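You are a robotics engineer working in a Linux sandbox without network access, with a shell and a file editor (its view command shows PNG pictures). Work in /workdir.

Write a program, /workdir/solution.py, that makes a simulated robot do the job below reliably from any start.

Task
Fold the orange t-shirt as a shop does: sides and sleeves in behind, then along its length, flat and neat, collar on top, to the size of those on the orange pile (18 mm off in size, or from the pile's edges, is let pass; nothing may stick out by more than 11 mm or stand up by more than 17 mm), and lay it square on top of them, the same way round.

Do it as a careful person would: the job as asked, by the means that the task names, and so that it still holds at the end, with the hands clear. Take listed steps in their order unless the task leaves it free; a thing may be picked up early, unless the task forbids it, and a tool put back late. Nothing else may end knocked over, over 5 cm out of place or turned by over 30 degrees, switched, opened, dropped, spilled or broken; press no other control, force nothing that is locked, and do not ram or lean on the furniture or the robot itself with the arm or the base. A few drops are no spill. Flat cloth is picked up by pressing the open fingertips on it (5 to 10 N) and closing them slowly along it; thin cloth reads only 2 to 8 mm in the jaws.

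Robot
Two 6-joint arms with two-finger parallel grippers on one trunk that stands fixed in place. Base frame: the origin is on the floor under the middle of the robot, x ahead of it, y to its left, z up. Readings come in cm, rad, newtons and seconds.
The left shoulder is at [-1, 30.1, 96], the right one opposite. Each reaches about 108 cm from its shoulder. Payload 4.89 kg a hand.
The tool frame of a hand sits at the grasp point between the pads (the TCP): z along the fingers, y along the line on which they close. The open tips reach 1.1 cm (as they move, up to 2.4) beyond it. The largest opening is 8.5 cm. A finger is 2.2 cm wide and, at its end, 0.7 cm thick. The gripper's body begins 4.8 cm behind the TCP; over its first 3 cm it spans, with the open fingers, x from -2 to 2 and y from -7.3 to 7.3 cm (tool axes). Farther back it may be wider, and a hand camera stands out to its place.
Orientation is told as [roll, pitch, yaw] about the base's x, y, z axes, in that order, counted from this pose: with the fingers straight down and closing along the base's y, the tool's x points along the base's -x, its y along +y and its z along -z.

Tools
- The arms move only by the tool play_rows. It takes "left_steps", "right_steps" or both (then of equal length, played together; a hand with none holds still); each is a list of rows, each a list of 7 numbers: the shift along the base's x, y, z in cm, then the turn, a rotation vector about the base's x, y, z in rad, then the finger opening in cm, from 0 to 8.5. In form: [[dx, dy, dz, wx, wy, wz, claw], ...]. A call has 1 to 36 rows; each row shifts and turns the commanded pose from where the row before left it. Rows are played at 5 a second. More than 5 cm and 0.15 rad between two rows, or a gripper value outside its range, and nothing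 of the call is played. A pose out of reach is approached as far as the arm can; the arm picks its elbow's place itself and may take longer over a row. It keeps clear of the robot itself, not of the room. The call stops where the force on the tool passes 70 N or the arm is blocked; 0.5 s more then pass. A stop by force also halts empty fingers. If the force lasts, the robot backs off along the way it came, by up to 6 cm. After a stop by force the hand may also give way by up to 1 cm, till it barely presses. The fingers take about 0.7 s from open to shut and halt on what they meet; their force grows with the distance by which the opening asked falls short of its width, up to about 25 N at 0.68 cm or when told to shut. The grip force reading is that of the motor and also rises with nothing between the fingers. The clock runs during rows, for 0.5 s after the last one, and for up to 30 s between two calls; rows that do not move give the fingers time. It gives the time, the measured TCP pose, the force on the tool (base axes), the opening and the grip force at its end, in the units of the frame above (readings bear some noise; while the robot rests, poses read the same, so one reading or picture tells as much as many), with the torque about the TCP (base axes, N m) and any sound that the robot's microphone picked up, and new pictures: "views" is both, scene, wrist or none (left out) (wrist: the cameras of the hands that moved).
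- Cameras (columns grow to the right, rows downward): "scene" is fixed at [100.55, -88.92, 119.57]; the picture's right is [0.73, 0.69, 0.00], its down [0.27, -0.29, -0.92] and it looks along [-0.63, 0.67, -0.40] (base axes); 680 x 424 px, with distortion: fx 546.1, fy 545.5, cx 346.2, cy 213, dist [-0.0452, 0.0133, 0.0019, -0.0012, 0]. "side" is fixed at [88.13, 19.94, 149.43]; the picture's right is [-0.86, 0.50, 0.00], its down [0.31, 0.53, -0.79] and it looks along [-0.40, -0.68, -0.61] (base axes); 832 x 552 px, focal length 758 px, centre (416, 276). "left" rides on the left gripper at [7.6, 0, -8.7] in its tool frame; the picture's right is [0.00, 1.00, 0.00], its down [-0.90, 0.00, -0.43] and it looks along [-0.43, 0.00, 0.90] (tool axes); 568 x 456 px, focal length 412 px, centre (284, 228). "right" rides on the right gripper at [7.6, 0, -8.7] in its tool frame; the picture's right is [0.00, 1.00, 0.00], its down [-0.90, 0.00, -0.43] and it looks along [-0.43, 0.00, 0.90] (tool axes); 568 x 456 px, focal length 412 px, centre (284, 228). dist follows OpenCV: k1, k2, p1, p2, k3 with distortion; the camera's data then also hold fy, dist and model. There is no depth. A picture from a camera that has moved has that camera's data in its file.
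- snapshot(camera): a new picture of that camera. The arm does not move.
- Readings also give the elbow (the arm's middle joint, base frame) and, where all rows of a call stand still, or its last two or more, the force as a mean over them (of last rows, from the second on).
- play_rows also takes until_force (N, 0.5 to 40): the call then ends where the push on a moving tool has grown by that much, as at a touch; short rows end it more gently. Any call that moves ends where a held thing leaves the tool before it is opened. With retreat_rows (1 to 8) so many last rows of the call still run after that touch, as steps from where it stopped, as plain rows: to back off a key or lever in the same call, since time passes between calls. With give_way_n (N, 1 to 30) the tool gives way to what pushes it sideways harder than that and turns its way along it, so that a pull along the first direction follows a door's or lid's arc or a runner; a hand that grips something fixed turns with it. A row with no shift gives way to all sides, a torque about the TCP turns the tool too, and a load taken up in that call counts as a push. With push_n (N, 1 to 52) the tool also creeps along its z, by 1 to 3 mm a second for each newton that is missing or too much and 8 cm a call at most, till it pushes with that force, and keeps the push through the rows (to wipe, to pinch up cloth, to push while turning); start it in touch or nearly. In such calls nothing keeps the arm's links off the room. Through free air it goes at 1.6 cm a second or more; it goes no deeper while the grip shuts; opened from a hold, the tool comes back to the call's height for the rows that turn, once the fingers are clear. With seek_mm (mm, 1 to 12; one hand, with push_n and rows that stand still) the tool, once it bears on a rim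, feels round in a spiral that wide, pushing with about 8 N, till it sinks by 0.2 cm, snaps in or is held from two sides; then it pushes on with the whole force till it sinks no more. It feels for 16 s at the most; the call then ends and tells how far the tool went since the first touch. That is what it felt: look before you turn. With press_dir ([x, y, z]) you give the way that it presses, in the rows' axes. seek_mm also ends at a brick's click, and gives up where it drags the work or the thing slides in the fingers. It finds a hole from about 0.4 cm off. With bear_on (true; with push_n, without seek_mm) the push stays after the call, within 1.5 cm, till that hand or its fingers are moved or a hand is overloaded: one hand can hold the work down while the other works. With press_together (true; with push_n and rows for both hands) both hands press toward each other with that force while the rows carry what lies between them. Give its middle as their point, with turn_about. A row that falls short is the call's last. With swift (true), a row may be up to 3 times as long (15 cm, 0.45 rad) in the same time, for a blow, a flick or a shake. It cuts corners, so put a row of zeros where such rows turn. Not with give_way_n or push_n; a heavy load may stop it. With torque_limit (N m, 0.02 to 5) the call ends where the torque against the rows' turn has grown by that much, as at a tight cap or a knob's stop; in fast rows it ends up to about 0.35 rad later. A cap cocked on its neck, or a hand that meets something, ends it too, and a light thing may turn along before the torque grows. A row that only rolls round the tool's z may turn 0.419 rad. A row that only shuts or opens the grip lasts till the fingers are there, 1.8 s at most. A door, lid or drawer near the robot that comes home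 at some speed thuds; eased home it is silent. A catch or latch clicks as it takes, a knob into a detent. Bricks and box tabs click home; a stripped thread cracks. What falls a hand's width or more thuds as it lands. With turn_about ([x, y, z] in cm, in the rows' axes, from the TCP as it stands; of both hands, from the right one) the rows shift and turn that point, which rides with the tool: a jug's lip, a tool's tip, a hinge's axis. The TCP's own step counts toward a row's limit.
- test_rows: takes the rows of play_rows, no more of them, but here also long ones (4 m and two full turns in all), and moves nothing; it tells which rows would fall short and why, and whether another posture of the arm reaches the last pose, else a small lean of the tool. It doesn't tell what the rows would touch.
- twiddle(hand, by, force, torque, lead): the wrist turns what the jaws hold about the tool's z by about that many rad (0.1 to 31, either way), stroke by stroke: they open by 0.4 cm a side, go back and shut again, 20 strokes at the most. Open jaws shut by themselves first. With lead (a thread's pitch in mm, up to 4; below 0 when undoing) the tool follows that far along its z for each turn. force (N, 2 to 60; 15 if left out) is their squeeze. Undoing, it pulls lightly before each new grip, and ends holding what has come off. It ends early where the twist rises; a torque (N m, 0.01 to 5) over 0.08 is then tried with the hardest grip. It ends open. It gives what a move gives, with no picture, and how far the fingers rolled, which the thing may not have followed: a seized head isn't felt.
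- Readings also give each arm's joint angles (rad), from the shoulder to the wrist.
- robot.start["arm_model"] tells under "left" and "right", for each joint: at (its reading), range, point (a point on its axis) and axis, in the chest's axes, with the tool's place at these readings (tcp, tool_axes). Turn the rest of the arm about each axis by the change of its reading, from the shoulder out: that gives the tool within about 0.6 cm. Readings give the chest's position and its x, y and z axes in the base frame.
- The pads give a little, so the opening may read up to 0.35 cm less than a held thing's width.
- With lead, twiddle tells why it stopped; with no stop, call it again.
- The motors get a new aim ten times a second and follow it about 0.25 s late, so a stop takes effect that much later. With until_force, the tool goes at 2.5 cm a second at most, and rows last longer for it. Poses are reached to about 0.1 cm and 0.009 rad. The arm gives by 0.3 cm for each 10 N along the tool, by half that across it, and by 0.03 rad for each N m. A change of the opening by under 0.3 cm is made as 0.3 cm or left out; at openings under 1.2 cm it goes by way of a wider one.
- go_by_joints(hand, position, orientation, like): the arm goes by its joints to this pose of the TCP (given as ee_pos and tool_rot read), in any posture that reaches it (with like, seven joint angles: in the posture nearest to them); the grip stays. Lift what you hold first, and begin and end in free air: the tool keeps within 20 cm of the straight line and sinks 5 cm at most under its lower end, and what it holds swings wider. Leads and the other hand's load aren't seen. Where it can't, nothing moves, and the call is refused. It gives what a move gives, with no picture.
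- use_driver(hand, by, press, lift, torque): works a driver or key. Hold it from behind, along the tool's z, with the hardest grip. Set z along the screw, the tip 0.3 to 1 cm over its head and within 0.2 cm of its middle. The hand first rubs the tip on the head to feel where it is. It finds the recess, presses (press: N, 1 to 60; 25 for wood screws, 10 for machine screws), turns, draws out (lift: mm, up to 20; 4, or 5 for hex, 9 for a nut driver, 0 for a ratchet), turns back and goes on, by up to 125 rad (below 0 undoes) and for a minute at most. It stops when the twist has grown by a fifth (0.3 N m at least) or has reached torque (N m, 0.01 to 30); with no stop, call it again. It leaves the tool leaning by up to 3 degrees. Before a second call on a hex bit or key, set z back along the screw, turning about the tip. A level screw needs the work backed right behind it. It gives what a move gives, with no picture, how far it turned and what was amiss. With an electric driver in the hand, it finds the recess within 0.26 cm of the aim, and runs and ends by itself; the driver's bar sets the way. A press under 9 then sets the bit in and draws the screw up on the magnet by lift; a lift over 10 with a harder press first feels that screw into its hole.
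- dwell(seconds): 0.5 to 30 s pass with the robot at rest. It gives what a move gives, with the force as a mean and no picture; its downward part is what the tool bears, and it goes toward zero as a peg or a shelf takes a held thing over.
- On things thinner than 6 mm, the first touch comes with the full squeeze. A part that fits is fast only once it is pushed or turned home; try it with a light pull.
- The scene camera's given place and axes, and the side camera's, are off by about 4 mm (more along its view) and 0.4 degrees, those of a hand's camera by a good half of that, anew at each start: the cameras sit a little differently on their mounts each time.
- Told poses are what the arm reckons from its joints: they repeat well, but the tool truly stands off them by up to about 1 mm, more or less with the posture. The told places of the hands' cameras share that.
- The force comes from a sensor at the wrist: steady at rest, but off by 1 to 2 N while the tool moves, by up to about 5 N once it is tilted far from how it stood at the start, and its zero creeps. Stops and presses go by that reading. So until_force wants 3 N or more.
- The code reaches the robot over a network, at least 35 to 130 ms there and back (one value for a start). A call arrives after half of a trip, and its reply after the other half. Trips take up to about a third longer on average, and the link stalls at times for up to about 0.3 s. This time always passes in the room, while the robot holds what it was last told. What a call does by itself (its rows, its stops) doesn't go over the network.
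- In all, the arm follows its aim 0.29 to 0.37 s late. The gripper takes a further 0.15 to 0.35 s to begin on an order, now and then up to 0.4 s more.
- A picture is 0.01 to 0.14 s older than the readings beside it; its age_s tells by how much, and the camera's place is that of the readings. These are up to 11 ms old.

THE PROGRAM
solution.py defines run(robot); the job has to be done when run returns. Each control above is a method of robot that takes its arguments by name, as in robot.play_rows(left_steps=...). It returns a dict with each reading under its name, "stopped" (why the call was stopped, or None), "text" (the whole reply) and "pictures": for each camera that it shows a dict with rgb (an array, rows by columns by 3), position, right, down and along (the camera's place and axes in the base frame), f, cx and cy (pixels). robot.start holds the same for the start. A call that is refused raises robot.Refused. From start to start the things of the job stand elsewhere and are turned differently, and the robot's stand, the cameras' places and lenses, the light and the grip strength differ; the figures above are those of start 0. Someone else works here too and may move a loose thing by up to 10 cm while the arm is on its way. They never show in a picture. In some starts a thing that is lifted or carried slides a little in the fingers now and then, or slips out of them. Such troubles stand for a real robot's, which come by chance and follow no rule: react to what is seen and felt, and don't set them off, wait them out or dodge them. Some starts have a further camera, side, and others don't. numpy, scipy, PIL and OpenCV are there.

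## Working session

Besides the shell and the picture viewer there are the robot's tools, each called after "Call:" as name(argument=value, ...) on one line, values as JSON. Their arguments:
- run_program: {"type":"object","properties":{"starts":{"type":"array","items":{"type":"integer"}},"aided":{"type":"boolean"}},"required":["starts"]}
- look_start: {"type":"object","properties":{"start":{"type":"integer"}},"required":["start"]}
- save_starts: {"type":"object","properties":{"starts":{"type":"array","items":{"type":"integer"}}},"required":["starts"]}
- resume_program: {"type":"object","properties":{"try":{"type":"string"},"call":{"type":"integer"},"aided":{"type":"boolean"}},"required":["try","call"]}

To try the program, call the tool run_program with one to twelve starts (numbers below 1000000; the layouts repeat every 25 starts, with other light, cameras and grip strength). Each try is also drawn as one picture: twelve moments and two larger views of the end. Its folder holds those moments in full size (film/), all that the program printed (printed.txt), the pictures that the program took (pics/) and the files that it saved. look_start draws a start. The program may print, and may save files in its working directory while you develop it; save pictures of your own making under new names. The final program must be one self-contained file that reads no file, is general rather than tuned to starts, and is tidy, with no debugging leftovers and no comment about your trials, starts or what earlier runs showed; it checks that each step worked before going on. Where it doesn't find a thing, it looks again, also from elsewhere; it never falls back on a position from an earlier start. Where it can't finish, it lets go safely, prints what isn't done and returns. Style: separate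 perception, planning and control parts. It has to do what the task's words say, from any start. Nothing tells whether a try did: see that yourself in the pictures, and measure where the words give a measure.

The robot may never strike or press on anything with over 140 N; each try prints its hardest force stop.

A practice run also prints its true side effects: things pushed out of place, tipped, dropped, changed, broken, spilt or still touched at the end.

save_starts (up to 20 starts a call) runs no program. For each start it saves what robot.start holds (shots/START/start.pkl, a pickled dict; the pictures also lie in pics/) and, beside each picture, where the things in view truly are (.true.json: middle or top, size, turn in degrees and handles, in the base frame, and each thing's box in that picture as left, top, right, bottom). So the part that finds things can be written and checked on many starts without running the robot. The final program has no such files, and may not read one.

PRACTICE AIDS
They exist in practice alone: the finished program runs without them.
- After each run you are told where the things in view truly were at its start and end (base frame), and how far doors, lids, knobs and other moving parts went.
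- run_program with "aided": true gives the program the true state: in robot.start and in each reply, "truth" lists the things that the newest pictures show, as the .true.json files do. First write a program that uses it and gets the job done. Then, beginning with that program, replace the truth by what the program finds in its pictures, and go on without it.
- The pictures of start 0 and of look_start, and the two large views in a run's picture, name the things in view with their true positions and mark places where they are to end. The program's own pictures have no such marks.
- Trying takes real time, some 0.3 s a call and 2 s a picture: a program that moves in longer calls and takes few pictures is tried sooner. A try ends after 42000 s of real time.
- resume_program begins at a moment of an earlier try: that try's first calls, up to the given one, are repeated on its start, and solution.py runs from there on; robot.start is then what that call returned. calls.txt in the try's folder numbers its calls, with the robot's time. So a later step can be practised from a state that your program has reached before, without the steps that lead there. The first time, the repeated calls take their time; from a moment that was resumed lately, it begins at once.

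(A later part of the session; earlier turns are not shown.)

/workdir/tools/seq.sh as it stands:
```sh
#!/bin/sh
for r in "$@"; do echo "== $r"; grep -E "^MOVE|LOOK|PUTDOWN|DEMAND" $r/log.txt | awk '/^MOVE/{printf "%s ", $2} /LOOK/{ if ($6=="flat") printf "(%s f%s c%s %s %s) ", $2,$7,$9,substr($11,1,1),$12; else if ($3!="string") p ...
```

Call:
run_program(starts=[287,275,281,282,284,289,292,296,283,277,280,285], aided=true)

```text
start 287: the program ran to its end; ended at 1016 s after 523 calls; force stops 0; side effects: none; picture: runs/042_start287/film.png
truly, at the start (base frame, cm): orange t-shirt middle [78.1, 22.9, 77.5], its own corners (two of the hem, then the upper outer ends) [[70.5, 20.3, 74.2], [76.9, 24.8, 74.1], [83.3, 14.3, 74.1], [69.8, 27.4, 74.3]], the middle of its top edge [88.7, 21.5, 74.2], 17% lying open; folded orange t-shirt middle [80.7, -10.3, 77.1], turned -65.0 degrees; folded orange t-shirt middle [81.5, -9.5, 75.0], turned -67.0 degrees
truly, at the end (base frame, cm): orange t-shirt middle [79.4, 34.3, 74.7], its own corners (two of the hem, then the upper outer ends) [[91.4, 12.4, 75.1], [83.0, 9.1, 75.1], [79.6, 46.0, 76.6], [71.3, 44.4, 74.8]], the middle of its top edge [71.2, 54.2, 74.2], 54% lying open
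Attempt 1 fell short: the shoulders miss the hem.
Attempt 2 fell short: a pinch caught nothing.
The job is not done as asked: a pinch caught nothing.

start 275: the program ran to its end; ended at 1281 s after 545 calls; force stops 0; side effects: none; picture: runs/042_start275/film.png
truly, at the start (base frame, cm): orange t-shirt middle [75.2, -42.0, 77.5], its own corners (two of the hem, then the upper outer ends) [[67.1, -41.8, 74.2], [74.6, -39.8, 74.1], [77.1, -51.8, 74.1], [68.9, -34.9, 74.3]], the middle of its top edge [84.6, -47.0, 74.2], 17% lying open
truly, at the end (base frame, cm): orange t-shirt middle [74.3, -16.9, 74.5], its own corners (two of the hem, then the upper outer ends) [[50.1, 0.5, 75.5], [49.2, -33.4, 74.3], [85.7, -32.5, 74.1], [82.8, 0.2, 74.1]], the middle of its top edge [95.9, -16.9, 74.5], 92% lying open
Attempt 1 fell short: the right fold is crooked.
Attempt 2 fell short: it leaves the pile bare.
Attempt 3 fell short: the shirt would not lie flat.
The job is not done as asked: the shirt would not lie flat.

start 281: the program ran to its end; ended at 1293 s after 547 calls; force stops 0; side effects: none; picture: runs/042_start281/film.png
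truly, at the start (base frame, cm): orange t-shirt middle [77.6, 9.5, 77.5], its own corners (two of the hem, then the upper outer ends) [[69.8, 7.4, 74.2], [76.5, 11.6, 74.1], [82.3, 0.7, 74.1], [69.5, 14.5, 74.3]], the middle of its top edge [88.0, 7.5, 74.2], 17% lying open
truly, at the end (base frame, cm): orange t-shirt middle [82.1, -30.2, 79.2], its own corners (two of the hem, then the upper outer ends) [[92.6, -22.0, 79.1], [92.9, -33.4, 78.8], [83.8, -24.1, 79.7], [85.1, -32.7, 78.6]], the middle of its top edge [93.8, -28.2, 78.3], 28% lying open
Attempt 1 fell short: a place is out of reach.
Attempt 2 fell short: the shirt slipped out.
The shirt lies folded on the pile.

start 282: the program ran to its end; ended at 1088 s after 484 calls; force stops 0; side effects: none; picture: runs/042_start282/film.png
truly, at the start (base frame, cm): orange t-shirt middle [52.0, 10.2, 77.5], its own corners (two of the hem, then the upper outer ends) [[44.8, 13.8, 74.2], [52.5, 12.4, 74.1], [49.6, 0.5, 74.1], [49.4, 19.3, 74.3]], the middle of its top edge [58.4, 1.7, 74.2], 18% lying open; folded orange t-shirt middle [50.9, -16.0, 77.1], turned -117.0 degrees; folded orange t-shirt middle [51.9, -15.5, 75.0], turned -120.0 degrees
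truly, at the end (base frame, cm): orange t-shirt middle [40.4, 31.3, 75.1], its own corners (two of the hem, then the upper outer ends) [[55.3, 20.9, 74.2], [30.4, 1.4, 75.1], [51.0, 30.3, 74.8], [40.5, 57.5, 76.3]], the middle of its top edge [42.2, 47.3, 74.5], 42% lying open; folded orange t-shirt middle [50.9, -15.9, 77.1], turned -117.0 degrees; folded orange t-shirt middle [51.9, -15.5, 75.0], turned -120.0 degrees
Attempt 1 fell short: it sticks out.
Attempt 2 fell short: the shirt would not lie flat.
The job is not done as asked: the shirt would not lie flat.

start 284: the program ran to its end; ended at 1327 s after 575 calls; force stops 0; side effects: none; picture: runs/042_start284/film.png
truly, at the start (base frame, cm): orange t-shirt middle [61.1, 13.0, 77.5], its own corners (two of the hem, then the upper outer ends) [[53.0, 13.3, 74.2], [60.6, 15.3, 74.1], [62.9, 3.2, 74.1], [54.9, 20.2, 74.3]], the middle of its top edge [70.4, 8.0, 74.2], 17% lying open; folded orange t-shirt middle [65.1, -18.1, 77.1], turned -109.0 degrees; folded orange t-shirt middle [66.1, -18.0, 75.0], turned -111.0 degrees
truly, at the end (base frame, cm): orange t-shirt middle [75.4, 19.8, 75.2], its own corners (two of the hem, then the upper outer ends) [[83.5, 12.4, 74.7], [74.0, 3.4, 74.2], [74.3, 19.7, 74.5], [74.5, 16.8, 75.1]], the middle of its top edge [83.6, 10.4, 74.9], 31% lying open
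Attempt 1 fell short: a side is crooked.
Attempt 2 fell short: it stands up.
Attempt 3 fell short: the size is wrong.
The job is not done as asked: the size is wrong.

start 289: the program ran to its end; ended at 481 s after 216 calls; force stops 0; side effects: none; picture: runs/042_start289/film.png
truly, at the start (base frame, cm): orange t-shirt middle [58.5, -2.4, 77.5], its own corners (two of the hem, then the upper outer ends) [[50.4, -2.7, 74.2], [57.8, -0.2, 74.1], [61.1, -12.1, 74.1], [51.7, 4.3, 74.3]], the middle of its top edge [68.2, -6.7, 74.2], 17% lying open; folded orange t-shirt middle [52.0, -32.1, 77.1], turned -61.0 degrees; folded orange t-shirt middle [52.6, -31.3, 75.0], turned -64.0 degrees
truly, at the end (base frame, cm): orange t-shirt middle [51.7, -32.0, 79.2], its own corners (two of the hem, then the upper outer ends) [[59.2, -20.7, 79.0], [62.6, -29.4, 79.3], [50.8, -25.2, 79.7], [54.9, -35.1, 79.1]], the middle of its top edge [60.8, -25.6, 78.8], 28% lying open; folded orange t-shirt middle [52.0, -32.1, 77.1], turned -61.0 degrees; folded orange t-shirt middle [52.6, -31.3, 75.0], turned -64.0 degrees
The shirt lies folded on the pile.

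start 292: the program ran to its end; ended at 1420 s after 641 calls; force stops 0; side effects: none; picture: runs/042_start292/film.png
truly, at the start (base frame, cm): orange t-shirt middle [61.2, -3.1, 77.5], its own corners (two of the hem, then the upper outer ends) [[53.2, -1.7, 74.2], [61.0, -0.8, 74.1], [61.6, -13.1, 74.1], [56.1, 4.9, 74.3]], the middle of its top edge [69.8, -9.4, 74.2], 17% lying open; folded orange t-shirt middle [64.8, -41.1, 77.1], turned -113.0 degrees; folded orange t-shirt middle [65.8, -40.8, 75.0], turned -115.0 degrees
truly, at the end (base frame, cm): orange t-shirt middle [64.0, -40.7, 79.2], its own corners (two of the hem, then the upper outer ends) [[77.8, -38.4, 78.9], [71.8, -50.1, 78.9], [66.5, -35.0, 79.6], [65.4, -45.8, 78.7]], the middle of its top edge [76.0, -42.5, 78.3], 29% lying open
Attempt 1 fell short: it sticks out.
Attempt 2 fell short: it sticks out.
The shirt lies folded on the pile.

start 296: the program ran to its end; ended at 1518 s after 670 calls; force stops 0; side effects: none; picture: runs/042_start296/film.png
truly, at the start (base frame, cm): orange t-shirt middle [64.3, -7.8, 77.5], its own corners (two of the hem, then the upper outer ends) [[56.5, -6.0, 74.2], [64.3, -5.5, 74.1], [64.2, -17.8, 74.1], [59.7, 0.4, 74.3]], the middle of its top edge [72.5, -14.6, 74.2], 17% lying open; folded orange t-shirt middle [65.4, -46.0, 77.1], turned -98.0 degrees; folded orange t-shirt middle [66.3, -46.4, 75.0], turned -100.0 degrees
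truly, at the end (base frame, cm): orange t-shirt middle [65.2, -46.0, 79.2], its own corners (two of the hem, then the upper outer ends) [[76.8, -42.5, 78.9], [75.2, -53.1, 79.4], [68.5, -41.4, 79.1], [68.0, -51.2, 79.4]], the middle of its top edge [76.1, -47.6, 79.7], 28% lying open
Attempt 1 fell short: it sticks out.
Attempt 2 fell short: it sticks out.
The shirt lies folded on the pile.

start 283: the program ran to its end; ended at 395 s after 183 calls; force stops 0; side effects: none; picture: runs/042_start283/film.png
truly, at the start (base frame, cm): orange t-shirt middle [53.0, 13.8, 77.5], its own corners (two of the hem, then the upper outer ends) [[45.4, 10.9, 74.2], [51.7, 15.7, 74.1], [58.5, 5.4, 74.1], [44.5, 18.0, 74.3]], the middle of its top edge [63.6, 12.7, 74.2], 17% lying open; folded orange t-shirt middle [41.6, -20.6, 77.1], turned -92.0 degrees; folded orange t-shirt middle [42.5, -20.5, 75.0], turned -95.0 degrees
truly, at the end (base frame, cm): orange t-shirt middle [41.1, -21.0, 79.2], its own corners (two of the hem, then the upper outer ends) [[52.1, -17.7, 79.0], [50.5, -27.8, 79.0], [44.2, -19.3, 79.3], [42.6, -26.2, 80.0]], the middle of its top edge [52.1, -21.0, 78.5], 28% lying open; folded orange t-shirt middle [41.7, -20.6, 77.1], turned -92.0 degrees; folded orange t-shirt middle [42.5, -20.5, 75.0], turned -95.0 degrees
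The shirt lies folded on the pile.

start 277: the program ran to its end; ended at 457 s after 200 calls; force stops 0; side effects: none; picture: runs/042_start277/film.png
truly, at the start (base frame, cm): orange t-shirt middle [52.3, 17.0, 77.5], its own corners (two of the hem, then the upper outer ends) [[44.3, 16.1, 74.2], [51.5, 19.1, 74.1], [55.5, 7.5, 74.1], [45.2, 23.2, 74.3]], the middle of its top edge [62.3, 13.3, 74.2], 17% lying open; folded orange t-shirt middle [55.5, -30.7, 77.1], turned -73.0 degrees; folded orange t-shirt middle [56.5, -29.4, 75.0], turned -75.0 degrees
truly, at the end (base frame, cm): orange t-shirt middle [54.8, -31.0, 79.2], its own corners (two of the hem, then the upper outer ends) [[63.5, -21.8, 78.8], [66.4, -30.2, 79.4], [52.3, -27.4, 79.9], [55.4, -30.0, 78.6]], the middle of its top edge [65.1, -26.8, 78.3], 27% lying open
The shirt lies folded on the pile.

start 280: the program ran to its end; ended at 1364 s after 598 calls; force stops 0; side effects: none; picture: runs/042_start280/film.png
truly, at the start (base frame, cm): orange t-shirt middle [53.8, 8.0, 77.5], its own corners (two of the hem, then the upper outer ends) [[45.8, 8.1, 74.2], [53.3, 10.2, 74.1], [55.9, -1.8, 74.1], [47.5, 15.0, 74.3]], the middle of its top edge [63.3, 3.1, 74.2], 17% lying open; folded orange t-shirt middle [49.9, -28.7, 77.1], turned -80.0 degrees; folded orange t-shirt middle [51.1, -27.5, 75.0], turned -83.0 degrees
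truly, at the end (base frame, cm): orange t-shirt middle [48.6, -28.7, 79.2], its own corners (two of the hem, then the upper outer ends) [[58.5, -21.0, 78.7], [59.3, -31.3, 79.3], [52.0, -23.7, 79.3], [50.1, -30.6, 78.6]], the middle of its top edge [59.1, -25.8, 78.7], 28% lying open; folded orange t-shirt middle [49.9, -28.7, 77.1], turned -80.0 degrees; folded orange t-shirt middle [51.1, -27.5, 75.0], turned -83.0 degrees
Attempt 1 fell short: the left fold is crooked.
Attempt 2 fell short: it stands up.
The shirt lies folded on the pile.

start 285: the program ran to its end; ended at 1230 s after 541 calls; force stops 0; side effects: none; picture: runs/042_start285/film.png
truly, at the start (base frame, cm): orange t-shirt middle [60.8, 2.9, 77.5], its own corners (two of the hem, then the upper outer ends) [[52.8, 2.2, 74.2], [60.0, 5.1, 74.1], [63.9, -6.6, 74.1], [53.8, 9.3, 74.3]], the middle of its top edge [70.7, -0.9, 74.2], 17% lying open; folded orange t-shirt middle [58.0, -24.1, 77.1], turned -68.0 degrees; folded orange t-shirt middle [58.8, -23.1, 75.0], turned -70.0 degrees
truly, at the end (base frame, cm): orange t-shirt middle [57.1, -24.1, 79.2], its own corners (two of the hem, then the upper outer ends) [[65.2, -16.9, 78.9], [67.9, -25.9, 79.0], [58.7, -20.4, 78.9], [63.4, -27.9, 79.5]], the middle of its top edge [67.8, -19.0, 78.8], 29% lying open; folded orange t-shirt middle [58.0, -24.1, 77.1], turned -68.0 degrees
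Attempt 1 fell short: it sticks out.
The shirt lies folded on the pile.
```

```bash
cd /workdir; sh tools/seq.sh runs/042_start*; for r in runs/042_start*; do echo == $r; grep -E "DEMAND|TRUE corners" $r/log.txt | cut -c1-230; done
```

```text
== runs/042_start275
(1) string ends (3 f0.637 c0.871 N ) hem (4 f0.913 c0.928 F FLAT) hem (5 f0.921 c0.938 T FLAT) crease (6) !PUT[] (7) side (8 f0.918 c0.931 F FLAT) cuffs (9 f0.775 c0.941 N ) hem (10 f0.892 c0.926 F FLAT) hem (11 f0.856 c0.907 T ) side (12 f0.91 c0.919 T FLAT) crease (13) side (14) length !PUT[pinch] (15) drawing (16) length (17) (18) stack !PUT[] unstack (20) string string ends (23 f0.663 c0.926 N ) hem (24 f0.861 c0.91 T ) string ends (26 f0.543 c0.762 N ) string ends (28 f0.679 c0.892 N ) hem (29 f0.808 c0.918 N ) hem (30 f0.794 c0.911 N ) string ends (32 f0.739 c0.881 N ) cuffs (33 f0.77 c0.938 N ) hem (34 f0.903 c0.919 T FLAT) !PUT[] 
== runs/042_start277
(1) string ends (3 f0.664 c0.85 F ) hem (4 f0.853 c0.91 N ) hem (5 f0.926 c0.946 F FLAT) hem (6 f0.914 c0.938 T FLAT) crease (7) side (8) length (9) stack !PUT[] 
== runs/042_start280
(1) string ends (3 f0.669 c0.895 N ) hem (4 f0.923 c0.951 F FLAT) hem (5 f0.917 c0.942 T FLAT) crease (6) side (7) !PUT[] (8) cuffs (9 f0.58 c0.786 N ) string ends (11 f0.653 c0.891 N ) cuffs (12 f0.773 c0.862 F ) hem !PUT[pinch] (13 f0.775 c0.866 F ) hem (14 f0.789 c0.856 T ) hem (15 f0.82 c0.904 T ) side (16 f0.896 c0.903 T FLAT) crease (17) side (18) length (19) stack !PUT[] unstack (21) string string ends (24 f0.656 c0.906 N ) hem (25 f0.667 c0.829 N ) cuffs (26 f0.703 c0.888 N ) side (27 f0.886 c0.923 F ) cuffs (28 f0.794 c0.934 N ) hem (29 f0.913 c0.942 T FLAT) crease (30) side (31) length (32) stack !PUT[] 
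== runs/042_start281
(1) string ends (3 f0.62 c0.784 N ) string ends (5 f0.783 c0.947 N ) cuffs (6 f0.769 c0.947 N ) hem (7 f0.924 c0.93 F FLAT) hem (8 f0.883 c0.941 T FLAT) hem (9 f0.861 c0.921 T ) side (10 f0.888 c0.934 T ) hem (11 f0.9 c0.916 T FLAT) crease (12) side (13) length !PUT[] (14) string ends (16 f0.72 c0.913 N ) hem (17 f0.844 c0.938 F ) hem (18 f0.85 c0.925 T ) side (19 f0.886 c0.935 T ) cuffs (20 f0.803 c0.939 T ) hem (21 f0.914 c0.931 T FLAT) crease (22) side (23) length !PUT[] (24) string string ends (27 f0.778 c0.929 N ) cuffs (28 f0.779 c0.945 N ) hem (29 f0.926 c0.93 F FLAT) hem (30 f0.906 c0.937 T FLAT) crease (31) side (32) length (33) stack !PUT[] 
== runs/042_start282
(1) string ends (3 f0.544 c0.662 N ) string ends (5 f0.655 c0.898 N ) hem (6 f0.913 c0.928 F FLAT) hem (7 f0.927 c0.95 T FLAT) crease (8) side (9) length (10) stack !PUT[] unstack (12) string ends (14 f0.587 c0.82 N ) string ends (16 f0.589 c0.765 N ) string ends (18 f0.603 c0.764 N ) string ends (20 f0.597 c0.764 N ) string ends (22 f0.598 c0.763 N ) string ends (24 f0.598 c0.754 N ) string ends (26 f0.598 c0.755 N ) !PUT[] 
== runs/042_start283
(1) string ends (3 f0.708 c0.938 N ) hem (4 f0.894 c0.917 F FLAT) hem (5 f0.904 c0.936 T FLAT) crease (6) side (7) length (8) stack !PUT[] 
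== runs/042_start284
(1) string string ends (4 f0.624 c0.898 N ) hem (5 f0.765 c0.89 F ) side (6 f0.863 c0.918 T ) hem (7 f0.833 c0.915 T ) hem !PUT[pinch] (8 f0.831 c0.914 T ) hem (9 f0.814 c0.894 T ) side (10 f0.848 c0.892 T ) hem (11 f0.888 c0.923 T FLAT) crease (12) side (13) length (14) !PUT[] (15) string string ends (18 f0.759 c0.938 N ) hem (19 f0.883 c0.919 F FLAT) hem (20 f0.9 c0.946 T FLAT) crease (21) side (22) length (23) stack !PUT[] unstack (25) string string ends (28 f0.636 c0.886 N ) hem (29 f0.863 c0.936 T FLAT) hem (30 f0.867 c0.946 T FLAT) hem (31 f0.87 c0.933 T FLAT) crease (32) side (33) length (34) !PUT[] 
== runs/042_start285
(1) string string ends (4 f0.672 c0.932 N ) hem (5 f0.875 c0.936 F FLAT) hem (6 f0.831 c0.885 T ) side (7 f0.898 c0.925 T ) hem (8 f0.892 c0.933 T FLAT) crease (9) side (10) length (11) stack !PUT[] unstack (13) string string ends (16 f0.569 c0.716 N ) string ends (18 f0.755 c0.929 N ) cuffs (19 f0.772 c0.949 N ) hem (20 f0.899 c0.92 F FLAT) hem (21 f0.856 c0.925 T ) side (22 f0.904 c0.932 T ) cuffs (23 f0.783 c0.944 N ) hem (24 f0.923 c0.93 T FLAT) crease (25) side (26) length (27) stack !PUT[] 
== runs/042_start287
(1) string ends (3 f0.66 c0.932 N ) side (4 f0.938 c0.942 F FLAT) cuffs (5 f0.776 c0.932 N ) hem (6 f0.932 c0.933 F ) side (7 f0.921 c0.923 F FLAT) hem (8 f0.908 c0.914 T FLAT) crease (9) side (10) drawing (11) length (12) !PUT[] (13) string string ends (16 f0.413 c0.534 N ) string ends (18 f0.765 c0.924 N ) cuffs (19 f0.773 c0.938 N ) hem (20 f0.923 c0.927 F ) cuffs (21 f0.784 c0.934 N ) hem (22 f0.903 c0.924 F FLAT) side (23 f0.902 c0.935 T FLAT) cuffs (24 f0.767 c0.942 N ) hem (25 f0.907 c0.916 T FLAT) crease (26) side (27) length !PUT[pinch] (28) length !PUT[pinch] (29) length !PUT[] 
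== runs/042_start289
(1) string string ends (4 f0.49 c0.574 N ) string ends (6 f0.757 c0.944 N ) hem (7 f0.912 c0.933 F FLAT) hem (8 f0.92 c0.941 T FLAT) crease (9) side (10) length (11) stack !PUT[] 
== runs/042_start292
(1) string ends (3 f0.677 c0.856 N ) hem (4 f0.83 c0.919 N ) hem (5 f0.828 c0.911 T FLAT) crease (6) side (7) length (8) stack !PUT[] unstack (10) string ends (12 f0.613 c0.796 N ) hem (13 f0.527 c0.668 N ) string ends (15 f0.71 c0.938 N ) cuffs (16 f0.754 c0.96 N ) hem (17 f0.913 c0.945 F FLAT) hem (18 f0.925 c0.943 T FLAT) crease (19) side (20) drawing (21) length (22) stack !PUT[] unstack (24) string string ends (27 f0.639 c0.856 N ) hem (28 f0.745 c0.89 N ) side (29 f0.842 c0.936 F ) hem (30 f0.917 c0.947 T FLAT) crease (31) side (32) length (33) stack !PUT[] 
== runs/042_start296
(1) string string ends (4 f0.642 c0.923 N ) hem (5 f0.78 c0.931 N ) hem (6 f0.805 c0.923 N ) hem (7 f0.913 c0.949 T FLAT) crease (8) side (9) length !PUT[pinch] (10) length (11) stack !PUT[] unstack (13) string ends (15 f0.693 c0.931 N ) side (16 f0.938 c0.939 F FLAT) cuffs (17 f0.803 c0.941 N ) hem (18 f0.897 c0.915 F FLAT) hem (19 f0.917 c0.944 T FLAT) crease (20) side (21) length (22) stack !PUT[] unstack (24) string string ends (27 f0.67 c0.884 N ) hem (28 f0.741 c0.91 N ) side (29 f0.918 c0.923 F FLAT) hem (30 f0.897 c0.917 T FLAT) crease (31) side (32) length (33) stack !PUT[] 
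== runs/042_start275
  DEMAND 0 {'the outline is wrong': 0.9, 'the hem is crooked': 0.49, 'the right fold is crooked': 1.26, 'the left side is uneven': 1.13}
  DEMAND 0 {'the outline is wrong': 0.52, 'the hem is crooked': 0.03, 'the right side is uneven': 0.15, 'the left fold is crooked': 0.27}
  DEMAND 0 {'the outline is wrong': 0.48, 'the hem is crooked': 0.13, 'the right fold is crooked': 0.34, 'the left fold is crooked': 0.55}
  DEMAND 0 {'the outline is wrong': 0.4, 'the hem is crooked': 0.18, 'the right fold is crooked': 0.41, 'the left fold is crooked': 0.52}
  DEMAND 0 {'the outline is wrong': 0.44, 'the hem is crooked': 0.16, 'the right fold is crooked': 0.41, 'the left fold is crooked': 0.4}
  DEMAND 0 {'the size is wrong': 0.89, 'the shoulders miss the hem': 0.89, 'a side is crooked': 0.4, "the front isn't on top": 0.15}
  DEMAND 0 {'the size is wrong': 0.89, 'the shoulders miss the hem': 0.89, 'a side is crooked': 0.29, "the front isn't on top": 0.16}
  TRUE corners in pile frame [[12.1, -12.0], [-10.1, -13.2], [-9.2, 10.7], [10.3, 9.8]] neck [-0.5 11.1] 78.3 top 81.0
  DEMAND 0 {'it sticks out': 1.04, 'it leaves the pile bare': 2.39, 'it stands up': 0.57, "the front isn't on top": 0.18}
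== runs/042_start277
  DEMAND 0 {'the outline is wrong': 0.46, 'the hem is crooked': 0.63, 'the right side is uneven': 0.18, 'the left fold is crooked': 0.39}
  DEMAND 0 {'the outline is wrong': 0.46, 'the hem is crooked': 0.26, 'the right fold is crooked': 0.41, 'the left fold is crooked': 0.47}
  DEMAND 0 {'the size is wrong': 0.77, 'the shoulders miss the hem': -0.41, 'a side is crooked': 0.6, "the front isn't on top": 0.17}
  TRUE corners in pile frame [[9.5, -11.3], [-10.5, -10.1], [-7.9, 11.9], [10.6, 10.5]] neck [ 1.2 10.9] 78.3 top 80.9
  DEMAND 0 {'it sticks out': 0.56, 'it leaves the pile bare': 0.04, 'it stands up': 0.67, "the front isn't on top": 0.17}
== runs/042_start280
  DEMAND 0 {'the outline is wrong': 0.49, 'the hem is crooked': 0.96, 'the right fold is crooked': 0.12, 'the left side is uneven': 0.78}
  DEMAND 0 {'the outline is wrong': 0.63, 'the hem is crooked': 0.95, 'the right fold is crooked': 0.2, 'the left fold is crooked': 1.25}
  DEMAND 0 {'the outline is wrong': 0.64, 'the hem is crooked': 0.4, 'the right fold is crooked': 0.26, 'the left side is uneven': 0.41}
  DEMAND 0 {'the outline is wrong': 0.39, 'the hem is crooked': 0.31, 'the right fold is crooked': 0.61, 'the left fold is crooked': 0.32}
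  DEMAND 0 {'the size is wrong': 0.29, 'the shoulders miss the hem': -0.11, 'a side is crooked': 0.49, "the front isn't on top": 0.2}
  TRUE corners in pile frame [[11.2, -11.2], [-10.3, -11.5], [-10.2, 10.9], [11.4, 11.1]] neck [-2.3 11.5] 78.8 top 81.5
  DEMAND 0 {'it sticks out': 0.7, 'it leaves the pile bare': 0.0, 'it stands up': 1.33, "the front isn't on top": 0.23}
  DEMAND 0 {'the outline is wrong': 0.44, 'the hem is crooked': 0.1, 'the right side is uneven': 0.31, 'the left fold is crooked': 0.37}
  DEMAND 0 {'the outline is wrong': 0.28, 'the hem is crooked': 0.09, 'the right fold is crooked': 0.19, 'the left fold is crooked': 0.23}
  DEMAND 0 {'the size is wrong': 0.29, 'the shoulders miss the hem': 0.08, 'a side is crooked': 0.39, "the front isn't on top": 0.16}
  TRUE corners in pile frame [[10.5, -11.5], [-10.7, -11.3], [-10.1, 11.1], [11.0, 9.9]] neck [ 1.2 10.1] 78.7 top 81.0
  DEMAND 0 {'it sticks out': 0.52, 'it leaves the pile bare': 0.51, 'it stands up': 0.67, "the front isn't on top": 0.17}
== runs/042_start281
  DEMAND 0 {'the outline is wrong': 0.54, 'the hem is crooked': 0.08, 'the right side is uneven': 0.07, 'the left fold is crooked': 0.12}
  DEMAND 0 {'the outline is wrong': 0.42, 'the hem is crooked': 0.19, 'the right fold is crooked': 0.46, 'the left fold is crooked': 0.39}
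  DEMAND 0 {'the outline is wrong': 0.48, 'the hem is crooked': 0.13, 'the right side is uneven': 0.08, 'the left fold is crooked': 0.15}
  DEMAND 0 {'the outline is wrong': 0.35, 'the hem is crooked': 0.19, 'the right fold is crooked': 0.26, 'the left fold is crooked': 0.46}
  DEMAND 0 {'the outline is wrong': 0.59, 'the hem is crooked': 0.16, 'the right side is uneven': 0.16, 'the left fold is crooked': 0.19}
  DEMAND 0 {'the outline is wrong': 0.4, 'the hem is crooked': 0.14, 'the right fold is crooked': 0.15, 'the left fold is crooked': 0.23}
  DEMAND 0 {'the size is wrong': 0.29, 'the shoulders miss the hem': 0.04, 'a side is crooked': 0.51, "the front isn't on top": 0.2}
  TRUE corners in pile frame [[9.7, -11.7], [-10.4, -11.0], [-10.4, 11.0], [11.1, 10.1]] neck [ 0.6 11.3] 78.3 top 80.9
  DEMAND 0 {'it sticks out': 0.36, 'it leaves the pile bare': 0.0, 'it stands up': 0.57, "the front isn't on top": 0.18}
== runs/042_start282
  DEMAND 0 {'the outline is wrong': 0.44, 'the hem is crooked': 0.42, 'the right fold is crooked': 0.27, 'the left side is uneven': 0.21}
  DEMAND 0 {'the outline is wrong': 0.47, 'the hem is crooked': 0.42, 'the right fold is crooked': 0.78, 'the left fold is crooked': 0.33}
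  DEMAND 0 {'the size is wrong': 0.34, 'the shoulders miss the hem': 0.77, 'a side is crooked': 0.78, "the front isn't on top": 0.23}
  TRUE corners in pile frame [[-9.0, -11.7], [-9.8, 11.6], [10.1, 12.0], [12.5, -9.6]] neck [-2.2 11.2] 79.5 top 81.5
  DEMAND 0 {'it sticks out': 1.37, 'it leaves the pile bare': 0.0, 'it stands up': 1.24, "the front isn't on top": 0.3}
== runs/042_start283
  DEMAND 0 {'the outline is wrong': 0.78, 'the hem is crooked': 0.53, 'the right fold is crooked': 0.16, 'the left side is uneven': 0.25}
  DEMAND 0 {'the outline is wrong': 0.48, 'the hem is crooked': 0.38, 'the right fold is crooked': 0.34, 'the left fold is crooked': 0.29}
  DEMAND 0 {'the size is wrong': 0.09, 'the shoulders miss the hem': 0.32, 'a side is crooked': 0.72, "the front isn't on top": 0.14}
  TRUE corners in pile frame [[-11.3, -11.3], [-10.3, 10.5], [9.8, 11.3], [10.5, -11.8]] neck [ 0.4 10.3] 78.5 top 80.7
  DEMAND 0 {'it sticks out': 0.81, 'it leaves the pile bare': 0.0, 'it stands up': 0.57, "the front isn't on top": 0.14}
== runs/042_start284
  DEMAND 0 {'the outline is wrong': 0.51, 'the hem is crooked': 0.27, 'the right fold is crooked': 0.46, 'the left side is uneven': 0.23}
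  DEMAND 0 {'the outline is wrong': 0.35, 'the hem is crooked': 0.69, 'the right fold is crooked': 0.31, 'the left fold is crooked': 0.2}
  DEMAND 0 {'the size is wrong': 0.59, 'the shoulders miss the hem': 0.74, 'a side is crooked': 1.27, "the front isn't on top": 0.17}
  DEMAND 0 {'the outline is wrong': 0.41, 'the hem is crooked': 0.41, 'the right fold is crooked': 0.26, 'the left side is uneven': 0.15}
  DEMAND 0 {'the outline is wrong': 0.41, 'the hem is crooked': 0.14, 'the right fold is crooked': 0.41, 'the left fold is crooked': 0.4}
  DEMAND 0 {'the size is wrong': 0.64, 'the shoulders miss the hem': 0.65, 'a side is crooked': 0.56, "the front isn't on top": 0.14}
  TRUE corners in pile frame [[-9.9, -11.2], [-10.5, 10.4], [9.6, 11.4], [11.4, -11.3]] neck [-1.2 10.6] 79.0 top 81.5
  DEMAND 0 {'it sticks out': 0.87, 'it leaves the pile bare': 0.0, 'it stands up': 1.33, "the front isn't on top": 0.18}
  DEMAND 0 {'the outline is wrong': 0.62, 'the hem is crooked': 0.23, 'the right fold is crooked': 0.17, 'the left side is uneven': 0.94}
  DEMAND 0 {'the outline is wrong': 0.48, 'the hem is crooked': 0.1, 'the right fold is crooked': 0.7, 'the left fold is crooked': 0.61}
  DEMAND 0 {'the size is wrong': 1.71, 'the shoulders miss the hem': 1.05, 'a side is crooked': 0.25, "the front isn't on top": 0.15}
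== runs/042_start285
  DEMAND 0 {'the outline is wrong': 0.55, 'the hem is crooked': 0.3, 'the right fold is crooked': 0.24, 'the left side is uneven': 0.8}
  DEMAND 0 {'the outline is wrong': 0.38, 'the hem is crooked': 0.46, 'the right fold is crooked': 0.3, 'the left fold is crooked': 0.29}
  DEMAND 0 {'the size is wrong': 0.47, 'the shoulders miss the hem': 0.12, 'a side is crooked': 0.42, "the front isn't on top": 0.21}
  TRUE corners in pile frame [[10.9, -10.8], [-10.6, -10.8], [-10.3, 11.9], [11.3, 11.1]] neck [-2.2 10.6] 78.6 top 80.9
  DEMAND 0 {'it sticks out': 1.06, 'it leaves the pile bare': 0.0, 'it stands up': 0.95, "the front isn't on top": 0.21}
  DEMAND 0 {'the outline is wrong': 0.59, 'the hem is crooked': 0.44, 'the right fold is crooked': 0.37, 'the left side is uneven': 0.18}
  DEMAND 0 {'the outline is wrong': 0.34, 'the hem is crooked': 0.28, 'the right fold is crooked': 0.51, 'the left fold is crooked': 0.22}
  DEMAND 0 {'the size is wrong': 0.35, 'the shoulders miss the hem': 0.69, 'a side is crooked': 0.73, "the front isn't on top": 0.15}
  TRUE corners in pile frame [[11.3, -11.4], [-9.8, -12.0], [-9.5, 10.9], [11.3, 9.5]] neck [ 1.2 11.5] 78.8 top 81.0
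  DEMAND 0 {'it sticks out': 0.6, 'it leaves the pile bare': 0.0, 'it stands up': 0.95, "the front isn't on top": 0.14}
== runs/042_start287
  DEMAND 0 {'the outline is wrong': 0.6, 'the hem is crooked': 0.09, 'the right fold is crooked': 0.41, 'the left side is uneven': 0.16}
  DEMAND 0 {'the outline is wrong': 0.4, 'the hem is crooked': 0.35, 'the right fold is crooked': 0.23, 'the left fold is crooked': 0.24}
  DEMAND 0 {'the outline is wrong': 0.39, 'the hem is crooked': 0.36, 'the right fold is crooked': 0.24, 'the left fold is crooked': 0.51}
  DEMAND 0 {'the size is wrong': 1.25, 'the shoulders miss the hem': 1.29, 'a side is crooked': 0.36, "the front isn't on top": 0.14}
  DEMAND 0 {'the outline is wrong': 0.74, 'the hem is crooked': 0.12, 'the right fold is crooked': 0.28, 'the left side is uneven': 0.32}
  DEMAND 0 {'the outline is wrong': 0.39, 'the hem is crooked': 0.09, 'the right fold is crooked': 0.29, 'the left fold is crooked': 0.45}
  DEMAND 0 {'the outline is wrong': 0.35, 'the hem is crooked': 0.14, 'the right fold is crooked': 0.32, 'the left fold is crooked': 0.5}
  DEMAND 0 {'the outline is wrong': 0.33, 'the hem is crooked': 0.21, 'the right fold is crooked': 0.36, 'the left fold is crooked': 0.31}
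== runs/042_start289
  DEMAND 0 {'the outline is wrong': 0.57, 'the hem is crooked': 0.18, 'the right side is uneven': 0.19, 'the left fold is crooked': 0.37}
  DEMAND 0 {'the outline is wrong': 0.44, 'the hem is crooked': 0.41, 'the right fold is crooked': 0.24, 'the left fold is crooked': 0.4}
  DEMAND 0 {'the size is wrong': 0.37, 'the shoulders miss the hem': 0.06, 'a side is crooked': 0.36, "the front isn't on top": 0.17}
  TRUE corners in pile frame [[9.5, -11.3], [-10.0, -10.3], [-9.7, 10.8], [10.2, 11.8]] neck [ 1.4 11.2] 78.8 top 81.0
  DEMAND 0 {'it sticks out': 0.49, 'it leaves the pile bare': 0.06, 'it stands up': 0.57, "the front isn't on top": 0.16}
== runs/042_start292
  DEMAND 0 {'the outline is wrong': 0.45, 'the hem is crooked': 0.26, 'the right fold is crooked': 0.12, 'the left side is uneven': 0.58}
  DEMAND 0 {'the outline is wrong': 0.41, 'the hem is crooked': 0.47, 'the right fold is crooked': 0.33, 'the left fold is crooked': 0.58}
  DEMAND 0 {'the size is wrong': 0.4, 'the shoulders miss the hem': 0.11, 'a side is crooked': 0.53, "the front isn't on top": 0.15}
  TRUE corners in pile frame [[-9.4, -11.9], [-10.9, 9.9], [11.3, 10.3], [12.7, -10.3]] neck [-0.1 11.2] 78.3 top 81.1
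  DEMAND 0 {'it sticks out': 1.51, 'it leaves the pile bare': 0.15, 'it stands up': 0.57, "the front isn't on top": 0.16}
  DEMAND 0 {'the outline is wrong': 0.57, 'the hem is crooked': 0.55, 'the right fold is crooked': 0.26, 'the left side is uneven': 0.26}
  DEMAND 0 {'the outline is wrong': 0.38, 'the hem is crooked': 0.55, 'the right fold is crooked': 0.25, 'the left fold is crooked': 0.27}
  DEMAND 0 {'the outline is wrong': 0.44, 'the hem is crooked': 0.39, 'the right fold is crooked': 0.38, 'the left fold is crooked': 0.26}
  DEMAND 0 {'the size is wrong': 0.22, 'the shoulders miss the hem': 0.3, 'a side is crooked': 0.21, "the front isn't on top": 0.2}
  TRUE corners in pile frame [[-12.1, -7.3], [-8.9, 13.8], [11.8, 11.3], [8.9, -10.6]] neck [ 2.6 12.9] 77.2 top 80.8
  DEMAND 0 {'it sticks out': 1.29, 'it leaves the pile bare': 0.14, 'it stands up': 0.0, "the front isn't on top": 0.15}
  DEMAND 0 {'the outline is wrong': 0.42, 'the hem is crooked': 0.29, 'the right side is uneven': 0.23, 'the left fold is crooked': 0.17}
  DEMAND 0 {'the outline is wrong': 0.41, 'the hem is crooked': 0.41, 'the right fold is crooked': 0.48, 'the left fold is crooked': 0.52}
  DEMAND 0 {'the size is wrong': 0.2, 'the shoulders miss the hem': -0.02, 'a side is crooked': 0.45, "the front isn't on top": 0.19}
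  TRUE corners in pile frame [[-10.5, -11.1], [-9.6, 10.8], [11.9, 9.5], [9.6, -11.4]] neck [ 3.1 11.2] 78.3 top 80.9
  DEMAND 0 {'it sticks out': 0.97, 'it leaves the pile bare': 0.0, 'it stands up': 0.57, "the front isn't on top": 0.18}
== runs/042_start296
  DEMAND 0 {'the outline is wrong': 0.38, 'the hem is crooked': 0.27, 'the right side is uneven': 0.23, 'the left fold is crooked': 0.33}
  DEMAND 0 {'the outline is wrong': 0.39, 'the hem is crooked': 0.27, 'the right fold is crooked': 0.42, 'the left fold is crooked': 0.44}
  DEMAND 0 {'the outline is wrong': 0.39, 'the hem is crooked': 0.25, 'the right fold is crooked': 0.51, 'the left fold is crooked': 0.56}
  DEMAND 0 {'the size is wrong': 0.26, 'the shoulders miss the hem': 0.45, 'a side is crooked': 0.41, "the front isn't on top": 0.19}
  TRUE corners in pile frame [[-12.3, -10.3], [-10.5, 11.3], [10.4, 9.9], [9.8, -11.6]] neck [-0.6 10.7] 78.5 top 81.1
  DEMAND 0 {'it sticks out': 1.18, 'it leaves the pile bare': 0.0, 'it stands up': 0.67, "the front isn't on top": 0.18}
  DEMAND 0 {'the outline is wrong': 0.59, 'the hem is crooked': 0.3, 'the right fold is crooked': 0.2, 'the left side is uneven': 0.56}
  DEMAND 0 {'the outline is wrong': 0.35, 'the hem is crooked': 0.26, 'the right fold is crooked': 0.2, 'the left fold is crooked': 0.6}
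  DEMAND 0 {'the size is wrong': 0.14, 'the shoulders miss the hem': 0.87, 'a side is crooked': 0.52, "the front isn't on top": 0.16}
  TRUE corners in pile frame [[-9.3, -11.9], [-9.8, 9.7], [9.2, 11.1], [16.3, -13.0]] neck [ 1.2 11.2] 78.3 top 81.3
  DEMAND 0 {'it sticks out': 2.78, 'it leaves the pile bare': 0.03, 'it stands up': 0.95, "the front isn't on top": 0.17}
  DEMAND 0 {'the outline is wrong': 0.54, 'the hem is crooked': 0.11, 'the right fold is crooked': 0.25, 'the left side is uneven': 0.29}
  DEMAND 0 {'the outline is wrong': 0.32, 'the hem is crooked': 0.18, 'the right fold is crooked': 0.45, 'the left fold is crooked': 0.29}
  DEMAND 0 {'the size is wrong': 0.31, 'the shoulders miss the hem': 0.13, 'a side is crooked': 0.49, "the front isn't on top": 0.18}
  TRUE corners in pile frame [[-10.7, -11.2], [-10.7, 10.3], [11.4, 10.0], [10.9, -10.6]] neck [-0.3 10.9] 79.7 top 81.1
  DEMAND 0 {'it sticks out': 0.45, 'it leaves the pile bare': 0.0, 'it stands up': 0.67, "the front isn't on top": 0.18}
```

```bash
cd /workdir && ls runs/042_start29[26]/ | grep -E "relief|placed|length" | tr '\n' ' '; cat tools/sel.py; python3 tools/sel.py 4 380 runs/042_start292/top08* runs/042_start292/top09* runs/042_start292/top22* runs/042_start292/top23* runs/042_start296/top11* runs/042_start296/top12* runs/042_start296/top22* runs/042_start296/top23* runs/042_start282/top10* runs/042_start282/top11* runs/042_start275/top18* runs/042_start275/top19*
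```

```text
raw08_lengthfold.png raw09_placed.png raw22_lengthfold.png raw23_placed.png raw33_lengthfold.png raw34_placed.png relief01_stack.png relief02_stack.png relief03_stack.png relief04_stack.png relief05_stack.png relief06_stack.png relief07_stack.png relief08_stack.png relief09_stack.png relief10_stack.png relief11_stack.png top08_lengthfold.png top09_placed.png top22_lengthfold.png top23_placed.png top33_lengthfold.png top34_placed.png raw10_lengthfold.png raw11_lengthfold.png raw12_placed.png raw22_lengthfold.png raw23_placed.png raw33_lengthfold.png raw34_placed.png relief01_stack.png relief02_stack.png relief03_stack.png relief04_stack.png relief05_stack.png relief06_stack.png relief07_stack.png relief08_stack.png relief09_stack.png relief10_stack.png relief11_stack.png top10_lengthfold.png top11_lengthfold.png top12_placed.png top22_lengthfold.png top23_placed.png top33_lengthfold.png top34_placed.png import sys; sys.path.insert(0,'tools')
from vz import *
# usage: sel.py cols height files...  : crops round the shirt
cols,h=int(sys.argv[1]),int(sys.argv[2]); ims=[]
for f in sys.argv[3:]:
    im=cv2.imread(f)[...,::-1]
    if im.shape[:2]==(448,832):
        r_,g_=im[...,0].astype(int),im[...,1].astype(int); m=(r_-g_>0.25*(r_+g_))&(r_>40)
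        n,lab,st,ce=cv2.connectedComponentsWithStats(m.astype(np.uint8))
        ok=[i for i in range(1,n) if st[i,4]>2500]
        i=min(ok,key=lambda i:ce[i,0]); c=int(np.clip(st[i,0]+st[i,2]/2-130,0,832-260)); r=int(np.clip(st[i,1]+st[i,3]/2-130,0,448-260))
        im=cv2.resize(im[r:r+260,c:c+260],None,fx=2,fy=2,interpolation=cv2.INTER_CUBIC)
    ims.append(label(im,f.split('/')[1][:3]+' '+f.split('/')[1][9:]+' '+os.path.basename(f)[3:-4]))
save('view/m.jpg',tile(ims,cols,h))
```

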